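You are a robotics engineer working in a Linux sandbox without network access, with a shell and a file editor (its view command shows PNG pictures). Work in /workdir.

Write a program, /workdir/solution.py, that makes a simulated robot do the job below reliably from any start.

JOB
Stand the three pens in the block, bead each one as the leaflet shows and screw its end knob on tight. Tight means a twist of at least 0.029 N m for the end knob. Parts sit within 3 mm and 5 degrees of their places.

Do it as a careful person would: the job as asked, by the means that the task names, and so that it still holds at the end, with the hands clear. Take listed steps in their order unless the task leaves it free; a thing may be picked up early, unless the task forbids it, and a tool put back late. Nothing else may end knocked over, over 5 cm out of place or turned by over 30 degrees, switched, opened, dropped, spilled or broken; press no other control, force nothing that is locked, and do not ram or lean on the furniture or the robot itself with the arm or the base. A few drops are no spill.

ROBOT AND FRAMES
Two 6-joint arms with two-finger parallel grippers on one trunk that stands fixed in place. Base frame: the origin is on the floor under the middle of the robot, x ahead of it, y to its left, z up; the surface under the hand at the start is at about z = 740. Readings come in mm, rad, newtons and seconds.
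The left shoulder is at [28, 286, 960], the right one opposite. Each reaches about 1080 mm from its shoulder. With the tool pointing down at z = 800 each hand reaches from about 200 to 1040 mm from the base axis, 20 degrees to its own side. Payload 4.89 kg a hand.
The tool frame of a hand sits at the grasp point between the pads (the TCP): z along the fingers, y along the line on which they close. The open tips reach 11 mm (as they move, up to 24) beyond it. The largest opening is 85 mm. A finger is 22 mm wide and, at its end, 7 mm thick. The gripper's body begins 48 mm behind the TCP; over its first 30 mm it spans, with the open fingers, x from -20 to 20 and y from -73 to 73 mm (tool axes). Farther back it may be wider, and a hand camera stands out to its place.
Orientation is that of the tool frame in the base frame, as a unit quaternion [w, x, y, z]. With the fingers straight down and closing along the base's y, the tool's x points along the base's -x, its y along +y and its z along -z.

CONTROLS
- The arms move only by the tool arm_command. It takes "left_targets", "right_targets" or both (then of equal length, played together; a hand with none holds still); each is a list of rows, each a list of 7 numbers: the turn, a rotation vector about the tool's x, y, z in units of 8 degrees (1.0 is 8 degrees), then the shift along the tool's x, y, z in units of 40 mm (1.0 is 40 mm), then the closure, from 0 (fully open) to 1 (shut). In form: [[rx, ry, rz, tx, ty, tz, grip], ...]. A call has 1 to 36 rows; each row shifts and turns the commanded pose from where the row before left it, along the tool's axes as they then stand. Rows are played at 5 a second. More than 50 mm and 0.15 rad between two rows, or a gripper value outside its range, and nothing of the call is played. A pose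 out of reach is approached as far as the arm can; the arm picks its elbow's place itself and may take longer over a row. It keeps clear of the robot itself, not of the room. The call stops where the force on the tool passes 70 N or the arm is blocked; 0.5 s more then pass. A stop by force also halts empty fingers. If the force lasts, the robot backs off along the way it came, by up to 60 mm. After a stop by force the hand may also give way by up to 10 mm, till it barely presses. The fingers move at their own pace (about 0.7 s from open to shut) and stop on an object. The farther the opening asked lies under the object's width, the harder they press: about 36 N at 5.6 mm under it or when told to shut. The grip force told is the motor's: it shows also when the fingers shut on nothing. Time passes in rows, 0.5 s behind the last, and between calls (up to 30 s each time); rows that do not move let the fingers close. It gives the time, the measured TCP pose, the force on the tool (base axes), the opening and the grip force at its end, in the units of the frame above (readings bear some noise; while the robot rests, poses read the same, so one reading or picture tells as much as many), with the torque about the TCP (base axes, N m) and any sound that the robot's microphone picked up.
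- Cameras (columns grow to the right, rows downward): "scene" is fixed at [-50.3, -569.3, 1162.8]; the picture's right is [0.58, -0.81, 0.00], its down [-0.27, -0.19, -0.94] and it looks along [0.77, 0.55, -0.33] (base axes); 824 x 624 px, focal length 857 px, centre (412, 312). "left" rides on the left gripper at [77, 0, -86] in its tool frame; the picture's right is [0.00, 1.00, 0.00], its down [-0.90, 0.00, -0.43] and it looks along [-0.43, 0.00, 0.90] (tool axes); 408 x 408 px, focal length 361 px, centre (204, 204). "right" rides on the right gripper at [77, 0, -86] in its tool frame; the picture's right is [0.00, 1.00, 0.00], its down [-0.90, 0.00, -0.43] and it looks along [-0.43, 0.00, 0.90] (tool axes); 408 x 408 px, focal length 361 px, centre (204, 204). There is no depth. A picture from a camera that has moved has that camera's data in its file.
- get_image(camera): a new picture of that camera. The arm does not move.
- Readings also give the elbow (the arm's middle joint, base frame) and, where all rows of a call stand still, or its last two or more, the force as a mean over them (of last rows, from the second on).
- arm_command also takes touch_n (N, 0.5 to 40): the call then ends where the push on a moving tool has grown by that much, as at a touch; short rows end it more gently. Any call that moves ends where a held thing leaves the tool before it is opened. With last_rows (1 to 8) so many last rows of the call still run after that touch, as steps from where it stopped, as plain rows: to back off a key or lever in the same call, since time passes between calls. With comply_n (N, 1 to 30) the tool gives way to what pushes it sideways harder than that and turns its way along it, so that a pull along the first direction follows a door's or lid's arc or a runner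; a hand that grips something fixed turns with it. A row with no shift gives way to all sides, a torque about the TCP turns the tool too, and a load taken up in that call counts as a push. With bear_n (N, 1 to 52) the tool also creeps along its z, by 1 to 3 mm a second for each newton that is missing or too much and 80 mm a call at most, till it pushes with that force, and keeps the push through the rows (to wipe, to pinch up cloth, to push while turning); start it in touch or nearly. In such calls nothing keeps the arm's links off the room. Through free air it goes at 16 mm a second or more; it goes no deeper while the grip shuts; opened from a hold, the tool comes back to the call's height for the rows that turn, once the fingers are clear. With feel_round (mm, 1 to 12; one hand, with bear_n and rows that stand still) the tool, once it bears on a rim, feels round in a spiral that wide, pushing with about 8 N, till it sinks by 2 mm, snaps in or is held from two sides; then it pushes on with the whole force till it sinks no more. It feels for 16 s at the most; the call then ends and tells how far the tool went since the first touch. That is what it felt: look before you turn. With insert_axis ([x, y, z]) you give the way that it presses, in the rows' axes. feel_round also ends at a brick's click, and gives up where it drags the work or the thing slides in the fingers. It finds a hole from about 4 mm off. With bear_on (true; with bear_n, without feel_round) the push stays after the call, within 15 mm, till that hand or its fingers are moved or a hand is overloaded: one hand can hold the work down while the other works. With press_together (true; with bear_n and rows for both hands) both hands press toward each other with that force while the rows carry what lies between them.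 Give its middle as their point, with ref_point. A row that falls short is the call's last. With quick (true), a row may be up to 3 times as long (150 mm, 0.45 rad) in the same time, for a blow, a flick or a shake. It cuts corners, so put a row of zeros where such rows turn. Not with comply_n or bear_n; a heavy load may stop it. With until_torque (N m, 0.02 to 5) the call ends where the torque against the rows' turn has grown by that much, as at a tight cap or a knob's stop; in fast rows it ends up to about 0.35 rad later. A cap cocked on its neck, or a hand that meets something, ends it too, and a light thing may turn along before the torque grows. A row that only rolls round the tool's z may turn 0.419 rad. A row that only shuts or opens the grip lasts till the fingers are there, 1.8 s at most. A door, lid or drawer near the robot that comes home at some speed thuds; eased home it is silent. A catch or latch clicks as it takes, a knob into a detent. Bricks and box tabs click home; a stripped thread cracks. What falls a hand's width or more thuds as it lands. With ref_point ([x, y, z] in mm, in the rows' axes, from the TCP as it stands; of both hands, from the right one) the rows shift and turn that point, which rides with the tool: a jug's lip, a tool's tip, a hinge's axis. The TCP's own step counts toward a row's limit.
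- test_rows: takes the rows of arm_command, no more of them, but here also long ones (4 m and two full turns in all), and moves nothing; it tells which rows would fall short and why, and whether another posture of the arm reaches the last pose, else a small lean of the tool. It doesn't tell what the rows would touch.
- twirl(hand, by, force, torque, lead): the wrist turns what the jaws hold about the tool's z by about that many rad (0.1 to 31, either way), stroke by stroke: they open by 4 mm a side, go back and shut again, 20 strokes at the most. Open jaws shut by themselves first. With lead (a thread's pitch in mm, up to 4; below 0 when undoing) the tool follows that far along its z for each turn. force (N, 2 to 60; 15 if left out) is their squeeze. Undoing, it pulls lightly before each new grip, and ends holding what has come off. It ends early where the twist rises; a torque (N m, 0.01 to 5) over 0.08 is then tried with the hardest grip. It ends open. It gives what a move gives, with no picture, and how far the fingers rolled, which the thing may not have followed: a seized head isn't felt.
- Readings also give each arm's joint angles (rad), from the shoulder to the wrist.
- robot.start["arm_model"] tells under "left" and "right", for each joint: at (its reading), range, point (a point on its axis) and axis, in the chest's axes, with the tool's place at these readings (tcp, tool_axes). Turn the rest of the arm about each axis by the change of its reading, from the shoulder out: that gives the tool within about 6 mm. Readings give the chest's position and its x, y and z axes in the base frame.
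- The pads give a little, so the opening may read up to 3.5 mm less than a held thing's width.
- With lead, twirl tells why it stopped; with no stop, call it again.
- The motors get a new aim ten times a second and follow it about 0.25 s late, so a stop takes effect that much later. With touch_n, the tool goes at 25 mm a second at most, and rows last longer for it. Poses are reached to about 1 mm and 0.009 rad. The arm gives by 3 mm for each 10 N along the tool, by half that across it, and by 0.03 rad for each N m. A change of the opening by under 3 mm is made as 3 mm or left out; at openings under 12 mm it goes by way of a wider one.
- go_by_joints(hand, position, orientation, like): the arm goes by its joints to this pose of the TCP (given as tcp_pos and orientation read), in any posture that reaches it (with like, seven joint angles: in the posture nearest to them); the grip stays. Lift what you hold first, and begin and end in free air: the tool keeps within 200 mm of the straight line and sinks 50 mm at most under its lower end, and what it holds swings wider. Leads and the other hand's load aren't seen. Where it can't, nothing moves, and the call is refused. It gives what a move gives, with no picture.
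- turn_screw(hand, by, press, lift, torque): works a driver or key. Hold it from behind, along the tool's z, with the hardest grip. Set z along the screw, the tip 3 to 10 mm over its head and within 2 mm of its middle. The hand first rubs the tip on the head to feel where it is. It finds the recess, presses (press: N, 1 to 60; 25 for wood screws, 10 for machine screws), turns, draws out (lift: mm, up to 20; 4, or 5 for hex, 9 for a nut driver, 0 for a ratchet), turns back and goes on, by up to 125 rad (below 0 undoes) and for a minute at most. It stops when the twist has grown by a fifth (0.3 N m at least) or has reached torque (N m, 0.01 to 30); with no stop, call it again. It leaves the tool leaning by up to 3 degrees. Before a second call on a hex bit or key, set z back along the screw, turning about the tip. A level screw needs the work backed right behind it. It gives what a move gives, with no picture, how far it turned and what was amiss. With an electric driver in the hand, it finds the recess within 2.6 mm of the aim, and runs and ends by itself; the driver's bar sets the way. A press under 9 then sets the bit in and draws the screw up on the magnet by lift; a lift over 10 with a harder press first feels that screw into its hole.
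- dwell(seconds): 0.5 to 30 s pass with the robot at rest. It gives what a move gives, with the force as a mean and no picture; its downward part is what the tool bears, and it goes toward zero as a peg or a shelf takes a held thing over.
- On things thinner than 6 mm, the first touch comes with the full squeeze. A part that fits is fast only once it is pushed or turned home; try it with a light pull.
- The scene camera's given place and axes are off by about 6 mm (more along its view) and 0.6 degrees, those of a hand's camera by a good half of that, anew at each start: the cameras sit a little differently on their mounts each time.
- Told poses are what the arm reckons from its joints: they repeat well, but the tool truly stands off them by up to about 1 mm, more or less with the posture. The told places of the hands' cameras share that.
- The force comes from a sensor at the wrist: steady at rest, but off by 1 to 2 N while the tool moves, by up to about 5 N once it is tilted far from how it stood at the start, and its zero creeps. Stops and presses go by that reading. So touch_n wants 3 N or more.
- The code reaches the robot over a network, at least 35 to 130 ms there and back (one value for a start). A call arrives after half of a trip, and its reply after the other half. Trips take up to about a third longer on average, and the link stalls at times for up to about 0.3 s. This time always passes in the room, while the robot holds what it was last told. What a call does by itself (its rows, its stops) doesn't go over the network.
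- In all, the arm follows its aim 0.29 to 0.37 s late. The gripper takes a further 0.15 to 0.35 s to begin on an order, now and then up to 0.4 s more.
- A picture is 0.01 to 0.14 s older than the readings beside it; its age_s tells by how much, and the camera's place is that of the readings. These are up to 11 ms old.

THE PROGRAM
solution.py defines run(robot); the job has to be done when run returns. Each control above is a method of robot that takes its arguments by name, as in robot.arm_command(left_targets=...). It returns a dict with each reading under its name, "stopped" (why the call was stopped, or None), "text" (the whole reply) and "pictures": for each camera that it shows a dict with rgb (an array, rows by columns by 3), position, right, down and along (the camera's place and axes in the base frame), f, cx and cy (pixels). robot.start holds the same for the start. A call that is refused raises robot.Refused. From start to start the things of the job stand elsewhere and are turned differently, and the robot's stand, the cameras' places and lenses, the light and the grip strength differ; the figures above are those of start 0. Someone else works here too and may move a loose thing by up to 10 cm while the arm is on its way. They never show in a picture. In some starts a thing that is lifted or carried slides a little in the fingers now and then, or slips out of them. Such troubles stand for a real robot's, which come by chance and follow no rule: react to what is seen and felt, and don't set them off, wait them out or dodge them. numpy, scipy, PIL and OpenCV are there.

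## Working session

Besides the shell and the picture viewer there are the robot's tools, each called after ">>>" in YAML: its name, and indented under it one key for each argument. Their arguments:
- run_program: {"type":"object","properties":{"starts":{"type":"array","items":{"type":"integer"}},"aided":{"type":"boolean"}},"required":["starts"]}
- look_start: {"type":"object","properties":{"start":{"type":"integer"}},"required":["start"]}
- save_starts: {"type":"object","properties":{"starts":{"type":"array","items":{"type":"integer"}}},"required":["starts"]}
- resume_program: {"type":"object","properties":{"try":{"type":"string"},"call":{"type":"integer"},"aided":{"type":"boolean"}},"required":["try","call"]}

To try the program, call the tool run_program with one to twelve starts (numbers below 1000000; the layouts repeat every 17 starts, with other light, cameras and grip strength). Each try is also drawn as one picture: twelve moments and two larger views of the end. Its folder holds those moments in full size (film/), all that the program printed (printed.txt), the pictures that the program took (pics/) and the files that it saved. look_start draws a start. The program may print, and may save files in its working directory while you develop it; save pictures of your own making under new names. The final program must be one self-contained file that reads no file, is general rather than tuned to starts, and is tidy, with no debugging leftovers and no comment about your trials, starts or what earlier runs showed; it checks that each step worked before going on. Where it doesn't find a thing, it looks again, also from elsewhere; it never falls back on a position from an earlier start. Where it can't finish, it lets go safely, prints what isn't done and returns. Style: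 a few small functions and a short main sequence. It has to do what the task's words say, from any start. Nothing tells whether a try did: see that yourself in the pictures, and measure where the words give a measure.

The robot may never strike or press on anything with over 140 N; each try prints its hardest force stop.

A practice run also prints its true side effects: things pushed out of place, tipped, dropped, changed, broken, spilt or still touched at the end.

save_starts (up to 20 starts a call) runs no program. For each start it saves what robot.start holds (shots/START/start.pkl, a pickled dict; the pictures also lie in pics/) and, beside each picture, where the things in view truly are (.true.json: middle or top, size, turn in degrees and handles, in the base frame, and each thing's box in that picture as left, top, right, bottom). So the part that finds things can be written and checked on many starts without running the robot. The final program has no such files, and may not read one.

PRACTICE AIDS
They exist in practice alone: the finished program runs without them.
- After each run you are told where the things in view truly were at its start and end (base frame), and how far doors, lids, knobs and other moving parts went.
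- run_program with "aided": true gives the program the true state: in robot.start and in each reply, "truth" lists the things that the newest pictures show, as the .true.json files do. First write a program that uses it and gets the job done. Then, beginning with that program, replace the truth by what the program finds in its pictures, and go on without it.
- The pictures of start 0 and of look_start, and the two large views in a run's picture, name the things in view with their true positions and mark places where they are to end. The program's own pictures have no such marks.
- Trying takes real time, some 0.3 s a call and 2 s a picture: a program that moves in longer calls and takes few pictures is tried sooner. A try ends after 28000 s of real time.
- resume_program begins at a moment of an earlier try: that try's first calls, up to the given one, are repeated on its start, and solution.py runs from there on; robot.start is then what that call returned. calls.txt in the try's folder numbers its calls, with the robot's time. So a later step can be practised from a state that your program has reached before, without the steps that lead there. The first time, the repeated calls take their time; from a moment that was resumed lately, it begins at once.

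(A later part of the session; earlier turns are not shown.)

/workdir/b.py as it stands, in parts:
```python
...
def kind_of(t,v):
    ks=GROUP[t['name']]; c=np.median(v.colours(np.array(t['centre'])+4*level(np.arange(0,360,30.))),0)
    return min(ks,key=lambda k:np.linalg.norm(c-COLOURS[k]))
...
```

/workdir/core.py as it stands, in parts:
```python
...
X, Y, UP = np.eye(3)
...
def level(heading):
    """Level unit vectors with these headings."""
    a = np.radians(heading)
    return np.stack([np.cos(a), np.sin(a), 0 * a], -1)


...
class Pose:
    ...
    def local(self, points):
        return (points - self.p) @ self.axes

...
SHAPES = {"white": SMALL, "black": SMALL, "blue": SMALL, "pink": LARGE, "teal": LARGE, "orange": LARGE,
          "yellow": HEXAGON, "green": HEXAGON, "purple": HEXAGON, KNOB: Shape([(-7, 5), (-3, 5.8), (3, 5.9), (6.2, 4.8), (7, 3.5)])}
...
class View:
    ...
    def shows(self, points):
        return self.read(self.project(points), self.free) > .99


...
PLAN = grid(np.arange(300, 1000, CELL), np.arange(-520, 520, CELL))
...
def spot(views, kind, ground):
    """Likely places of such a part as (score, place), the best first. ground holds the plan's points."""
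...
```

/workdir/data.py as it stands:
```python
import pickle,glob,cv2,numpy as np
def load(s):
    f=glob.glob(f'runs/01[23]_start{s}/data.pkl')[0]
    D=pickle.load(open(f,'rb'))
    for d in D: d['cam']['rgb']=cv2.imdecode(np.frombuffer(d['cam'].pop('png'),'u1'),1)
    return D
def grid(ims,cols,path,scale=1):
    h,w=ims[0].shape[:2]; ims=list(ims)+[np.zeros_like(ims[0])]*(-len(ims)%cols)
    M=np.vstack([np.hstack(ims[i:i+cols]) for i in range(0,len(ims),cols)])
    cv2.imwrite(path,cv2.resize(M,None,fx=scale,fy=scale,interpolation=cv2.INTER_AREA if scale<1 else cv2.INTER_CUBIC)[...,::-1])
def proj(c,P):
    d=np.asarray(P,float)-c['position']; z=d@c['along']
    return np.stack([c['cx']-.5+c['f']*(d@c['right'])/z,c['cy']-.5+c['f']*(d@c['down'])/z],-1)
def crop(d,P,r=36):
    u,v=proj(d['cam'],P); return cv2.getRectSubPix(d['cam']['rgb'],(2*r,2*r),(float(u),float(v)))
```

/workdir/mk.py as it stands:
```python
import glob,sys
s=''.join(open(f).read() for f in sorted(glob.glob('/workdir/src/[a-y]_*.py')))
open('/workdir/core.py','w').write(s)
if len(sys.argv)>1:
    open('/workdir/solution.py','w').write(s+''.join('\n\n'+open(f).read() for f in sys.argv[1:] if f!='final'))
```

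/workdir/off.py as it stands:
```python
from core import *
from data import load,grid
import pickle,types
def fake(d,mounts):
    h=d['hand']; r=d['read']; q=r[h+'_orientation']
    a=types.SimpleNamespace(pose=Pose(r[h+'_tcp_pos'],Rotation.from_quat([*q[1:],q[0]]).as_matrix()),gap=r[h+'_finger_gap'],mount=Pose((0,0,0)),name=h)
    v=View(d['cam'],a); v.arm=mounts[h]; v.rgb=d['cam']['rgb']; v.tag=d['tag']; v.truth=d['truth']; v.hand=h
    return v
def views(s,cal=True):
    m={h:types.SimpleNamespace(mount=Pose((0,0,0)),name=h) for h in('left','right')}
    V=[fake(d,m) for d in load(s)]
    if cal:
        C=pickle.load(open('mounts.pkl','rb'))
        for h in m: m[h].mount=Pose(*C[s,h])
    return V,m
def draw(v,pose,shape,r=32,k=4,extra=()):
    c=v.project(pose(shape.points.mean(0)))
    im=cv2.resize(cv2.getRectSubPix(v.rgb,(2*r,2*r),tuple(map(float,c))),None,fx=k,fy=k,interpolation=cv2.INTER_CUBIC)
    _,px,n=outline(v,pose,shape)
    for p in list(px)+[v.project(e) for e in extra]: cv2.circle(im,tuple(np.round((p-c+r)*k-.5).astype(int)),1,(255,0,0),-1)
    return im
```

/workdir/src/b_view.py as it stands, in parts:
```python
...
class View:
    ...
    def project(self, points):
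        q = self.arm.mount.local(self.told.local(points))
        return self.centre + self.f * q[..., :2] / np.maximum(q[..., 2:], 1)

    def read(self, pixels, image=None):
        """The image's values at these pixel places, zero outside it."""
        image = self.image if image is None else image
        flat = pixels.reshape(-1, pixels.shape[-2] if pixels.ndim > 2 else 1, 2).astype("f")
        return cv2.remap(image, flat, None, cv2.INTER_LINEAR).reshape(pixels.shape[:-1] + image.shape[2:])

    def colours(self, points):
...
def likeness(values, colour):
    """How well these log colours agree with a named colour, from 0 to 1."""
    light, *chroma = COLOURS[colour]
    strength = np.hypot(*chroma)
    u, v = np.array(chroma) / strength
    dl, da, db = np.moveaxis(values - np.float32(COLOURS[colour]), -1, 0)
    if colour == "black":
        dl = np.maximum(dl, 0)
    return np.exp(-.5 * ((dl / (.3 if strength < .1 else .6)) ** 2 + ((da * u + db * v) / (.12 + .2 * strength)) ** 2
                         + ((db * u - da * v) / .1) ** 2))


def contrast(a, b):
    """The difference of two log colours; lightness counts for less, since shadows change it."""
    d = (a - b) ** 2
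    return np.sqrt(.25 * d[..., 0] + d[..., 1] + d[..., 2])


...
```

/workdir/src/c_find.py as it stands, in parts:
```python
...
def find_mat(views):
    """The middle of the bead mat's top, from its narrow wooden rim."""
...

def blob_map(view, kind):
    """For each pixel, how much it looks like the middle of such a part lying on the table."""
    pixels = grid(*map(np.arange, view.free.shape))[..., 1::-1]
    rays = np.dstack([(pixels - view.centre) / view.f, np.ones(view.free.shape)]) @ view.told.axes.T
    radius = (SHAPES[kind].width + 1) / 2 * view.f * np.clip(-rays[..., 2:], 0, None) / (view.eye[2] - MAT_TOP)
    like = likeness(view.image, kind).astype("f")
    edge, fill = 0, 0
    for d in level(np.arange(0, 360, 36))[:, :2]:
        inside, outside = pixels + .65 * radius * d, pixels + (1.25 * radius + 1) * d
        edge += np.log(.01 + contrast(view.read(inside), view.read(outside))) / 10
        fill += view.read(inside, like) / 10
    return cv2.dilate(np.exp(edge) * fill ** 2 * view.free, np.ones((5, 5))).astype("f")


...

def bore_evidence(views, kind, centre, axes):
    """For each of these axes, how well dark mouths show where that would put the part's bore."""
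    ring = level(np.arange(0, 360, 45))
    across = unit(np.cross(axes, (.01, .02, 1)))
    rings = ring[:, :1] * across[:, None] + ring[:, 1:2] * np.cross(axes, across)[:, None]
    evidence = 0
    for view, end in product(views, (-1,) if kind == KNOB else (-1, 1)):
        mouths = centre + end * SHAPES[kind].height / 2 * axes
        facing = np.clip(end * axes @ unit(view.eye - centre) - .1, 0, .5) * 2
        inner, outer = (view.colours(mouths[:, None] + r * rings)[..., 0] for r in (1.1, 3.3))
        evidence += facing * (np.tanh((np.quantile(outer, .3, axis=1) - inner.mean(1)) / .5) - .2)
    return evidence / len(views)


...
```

```bash
cd /workdir && cat > c.py <<'E'
from b import *
res={k:[] for k in SHAPES}
for s in range(17):
    V,m=views(s); O=[v for v in V if v.tag=='over']
    T={(t['name'],tuple(t['centre'])):t for v in O for t in v.truth if 'pen' not in t['name']}
    K={}
    for t in T.values():
        vs=[v for v in V if v.shows(np.array([t['centre']]))[0] and any(u['centre']==t['centre'] for u in v.truth)]
        if vs: K.setdefault(kind_of(t,min(vs,key=lambda v:np.linalg.norm(v.eye-t['centre']))),[]).append(t['centre'])
    for k in SHAPES:
        c=spot(O,k,PLAN+745*UP); ok=[any(np.hypot(*(p-q)[:2])<7 for q in K.get(k,[])) for _,p in c]
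        n=len(K.get(k,[])); good=[a for (a,_),o in zip(c,ok) if o]; bad=[(a,p) for (a,p),o in zip(c,ok) if not o]
        res[k].append((min(good) if len(good)==n and n else 0,bad[0][0] if bad else 0))
        if not all(ok[:n]) or len(good)<n: print(s,k,K.get(k),[(round(float(a),2),p[:2].tolist(),o) for (a,p),o in zip(c[:4],ok)])
for k,r in res.items(): print(k,'true',np.round(np.sort(np.array(r)[:,0])[[0,1,2,8]],2),'false',np.round(np.sort(np.array(r)[:,1])[[8,-2,-1]],2))
E
time python c.py
```

```text
2 white [[618.0, -279.0, 755.0]] [(0.11, [814.0, 114.0], False), (0.11, [618.0, -282.0], True), (0.11, [836.0, -94.0], False), (0.09, [750.0, -26.0], False)]
4 brass [[559.0, -109.0, 755.0], [559.0, -169.0, 755.0], [559.0, -229.0, 755.0]] [(0.15, [558.0, -230.0], True), (0.13, [558.0, -170.0], True), (0.12, [714.0, -38.0], False), (0.11, [558.0, -110.0], True)]
5 brass [[567.0, -99.0, 755.0], [565.0, -159.0, 755.0], [562.0, -219.0, 755.0]] [(0.17, [566.0, -98.0], True), (0.17, [562.0, -218.0], True), (0.12, [676.0, -86.0], False), (0.11, [564.0, -158.0], True)]
7 white [[766.0, -237.0, 755.0]] [(0.07, [502.0, 400.0], False), (0.06, [500.0, -84.0], False), (0.05, [768.0, -238.0], True), (0.05, [500.0, 46.0], False)]
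8 white [[668.0, -378.0, 755.0]] [(0.1, [778.0, -106.0], False), (0.08, [670.0, -382.0], True), (0.07, [728.0, -392.0], False), (0.06, [758.0, 66.0], False)]
9 brass [[518.0, -243.0, 755.0], [513.0, -302.0, 755.0], [507.0, -362.0, 755.0]] [(0.07, [600.0, 212.0], False), (0.07, [704.0, -220.0], False), (0.06, [506.0, -364.0], True), (0.06, [516.0, -244.0], True)]
10 white [[586.0, -360.0, 755.0]] [(0.19, [822.0, -90.0], False), (0.09, [838.0, 104.0], False), (0.08, [586.0, -362.0], True), (0.08, [860.0, -104.0], False)]
11 white [[654.0, -334.0, 755.0]] [(0.07, [648.0, -424.0], False), (0.06, [502.0, 304.0], False), (0.06, [656.0, -336.0], True), (0.06, [812.0, -422.0], False)]
11 brass [[627.0, -181.0, 747.0], [588.0, -306.0, 755.0], [583.0, -366.0, 755.0]] [(0.24, [628.0, -182.0], True), (0.1, [584.0, -368.0], True), (0.09, [772.0, -232.0], False), (0.09, [588.0, -308.0], True)]
15 brass [[542.0, -94.0, 755.0], [539.0, -154.0, 755.0], [537.0, -214.0, 755.0]] [(0.11, [652.0, 256.0], False), (0.11, [558.0, -58.0], False), (0.09, [660.0, 362.0], False), (0.09, [538.0, -156.0], True)]
16 white [[578.0, -308.0, 747.0]] [(0.17, [826.0, -90.0], False), (0.09, [856.0, -102.0], False), (0.06, [690.0, -388.0], False), (0.06, [670.0, -392.0], False)]
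16 brass [[627.0, -210.0, 755.0], [630.0, -270.0, 755.0], [629.0, -322.0, 755.0]] [(0.09, [628.0, -210.0], True), (0.09, [630.0, -270.0], True), (0.08, [778.0, -188.0], False), (0.05, [630.0, -322.0], True)]
white true [0.   0.05 0.06 0.11] false [0.07 0.17 0.19]
black true [0.2  0.2  0.21 0.26] false [0.12 0.23 0.24]
blue true [0.38 0.38 0.38 0.44] false [0. 0. 0.]
pink true [0.19 0.19 0.22 0.27] false [0.07 0.1  0.12]
teal true [0.31 0.4  0.42 0.47] false [0.11 0.13 0.13]
orange true [0.38 0.39 0.41 0.51] false [0.01 0.02 0.03]
yellow true [0.26 0.33 0.36 0.45] false [0.01 0.02 0.04]
green true [0.2  0.22 0.23 0.29] false [0.  0.  0.2]
purple true [0.12 0.16 0.18 0.23] false [0.   0.   0.12]
brass true [0.   0.05 0.05 0.16] false [0.11 0.14 0.14]
real	1m3.972s
user	1m11.248s
sys	0m4.258s
```

```bash
cd /workdir && python - <<'E'
p='src/c_find.py'; s=open(p).read()
a=s.index("def blob_map"); b=s.index("def bore_evidence")
s=s[:a]+'''def blob_scores(view, points):
    """For each kind of part, how much the view looks as if one had its middle at each of these points."""
    middles = view.project(points)
    spokes = view.f / view.told.local(points)[:, 2, None] * level(np.arange(0, 360, 30))[:, None, :2]
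    scores = {}
    for shape in set(SHAPES.values()):
        inside, limb, outside = (middles + spokes * (shape.width / 2 + d) for d in (-2.7, -.3, 3.3))
        ground = view.read(outside)
        steps = np.maximum(contrast(view.read(inside), ground), contrast(view.read(limb), ground))
        edge = 1 / np.mean(1 / (.01 + steps), 0)
        for kind in (kind for kind in SHAPES if SHAPES[kind] is shape):
            like = likeness(view.image, kind)
            spill = 0 if kind == "white" else view.read(outside, like).mean(0)
            scores[kind] = edge * (view.read(inside, like).mean(0) * (1 - spill)) ** 2
    return scores


def spot_parts(views, ground):
    """For each kind of part its likely places as (score, place). ground holds a point for each cell of the plan."""
    points = ground + 7 * UP
    totals, seen = {kind: 0 for kind in SHAPES}, .5
    for view in views:
        shown = view.shows(points)
        seen = seen + shown
        for kind, values in blob_scores(view, points[shown]).items():
            score = np.zeros(shown.shape, "f")
            score[shown] = values
            totals[kind] += (score + cv2.dilate(score, np.ones((3, 3)))) / 2
    places = {}
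    for kind, total in totals.items():
        score = total / seen
        peaks = (score == cv2.dilate(score, np.ones((11, 11)))) & (score > .015)
        places[kind] = sorted(zip(score[peaks], points[peaks]), key=lambda found: -found[0])[:6]
    return places


'''+s[b:]
open(p,'w').write(s)
p='src/b_view.py'; s=open(p).read()
s=s.replace('''        flat = pixels.reshape(-1, pixels.shape[-2] if pixels.ndim > 2 else 1, 2).astype("f")
        return cv2.remap(image, flat, None, cv2.INTER_LINEAR).reshape(pixels.shape[:-1] + image.shape[2:])
''','''        count = pixels.size // 2
        table = np.zeros((count // 256 + 1, 256, 2), "f")
        table.reshape(-1, 2)[:count] = pixels.reshape(-1, 2)
        values = cv2.remap(image, table, None, cv2.INTER_LINEAR).reshape((-1,) + image.shape[2:])
        return values[:count].reshape(pixels.shape[:-1] + image.shape[2:])
''').replace("u, v = np.array(chroma) / strength","u, v = np.float32(chroma / strength)").replace("strength = np.hypot(*chroma)\n    u, v = np.float32(chroma / strength)","strength = float(np.hypot(*chroma))\n    u, v = np.float32(chroma) / strength")
open(p,'w').write(s)
s=open('c.py').read().replace("    for k in SHAPES:\n        c=spot(O,k,PLAN+745*UP);","    mat=find_mat(O); S=spot_parts(O,PLAN+745*UP)\n    for k in SHAPES:\n        c=[q for q in S[k] if q[1][0]<mat.p[0]+190];")
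open('c.py','w').write(s)
E
python mk.py; time python c.py
```

```text
0 brass [[460.0, -163.0, 755.0], [461.0, -223.0, 755.0], [461.0, -283.0, 755.0]] [(0.16, [460.0, -284.0], True), (0.14, [614.0, 278.0], False), (0.12, [620.0, 326.0], False), (0.11, [460.0, -224.0], True)]
4 brass [[559.0, -109.0, 755.0], [559.0, -169.0, 755.0], [559.0, -229.0, 755.0]] [(0.12, [560.0, -230.0], True), (0.11, [640.0, 292.0], False), (0.11, [644.0, 346.0], False), (0.1, [638.0, 240.0], False)]
8 brass [[488.0, -258.0, 755.0], [488.0, -318.0, 755.0], [488.0, -378.0, 755.0]] [(0.14, [562.0, 134.0], False), (0.14, [488.0, -382.0], True), (0.14, [488.0, -262.0], True), (0.12, [562.0, 186.0], False)]
9 brass [[518.0, -243.0, 755.0], [513.0, -302.0, 755.0], [507.0, -362.0, 755.0]] [(0.06, [600.0, 210.0], False), (0.05, [512.0, -302.0], True), (0.05, [640.0, 110.0], False), (0.05, [618.0, 162.0], False)]
11 brass [[627.0, -181.0, 747.0], [588.0, -306.0, 755.0], [583.0, -366.0, 755.0]] [(0.29, [628.0, -182.0], True), (0.09, [590.0, -308.0], True), (0.08, [638.0, 198.0], False), (0.07, [602.0, 98.0], False)]
14 brass [[491.0, -17.0, 755.0], [474.0, -103.0, 755.0], [469.0, -162.0, 755.0]] [(0.15, [604.0, 394.0], False), (0.12, [470.0, -160.0], True), (0.11, [472.0, -102.0], True), (0.09, [600.0, 286.0], False)]
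15 brass [[542.0, -94.0, 755.0], [539.0, -154.0, 755.0], [537.0, -214.0, 755.0]] [(0.13, [656.0, 308.0], False), (0.12, [652.0, 258.0], False), (0.11, [660.0, 362.0], False), (0.06, [540.0, -154.0], True)]
16 white [[578.0, -308.0, 747.0]] [(0.04, [816.0, -92.0], False), (0.04, [828.0, -90.0], False), (0.04, [580.0, -310.0], True), (0.04, [854.0, -102.0], False)]
white true [0.04 0.05 0.05 0.11] false [0.03 0.04 0.06]
black true [0.16 0.18 0.2  0.23] false [0.05 0.06 0.06]
blue true [0.33 0.35 0.37 0.42] false [0. 0. 0.]
pink true [0.13 0.16 0.16 0.19] false [0.03 0.04 0.04]
teal true [0.3  0.37 0.37 0.41] false [0.04 0.05 0.05]
orange true [0.34 0.34 0.36 0.46] false [0. 0. 0.]
yellow true [0.19 0.3  0.3  0.39] false [0.   0.   0.02]
green true [0.17 0.18 0.19 0.22] false [0. 0. 0.]
purple true [0.08 0.1  0.13 0.14] false [0. 0. 0.]
brass true [0.04 0.05 0.05 0.11] false [0.08 0.14 0.15]
real	0m22.498s
user	0m24.952s
sys	0m0.899s
```

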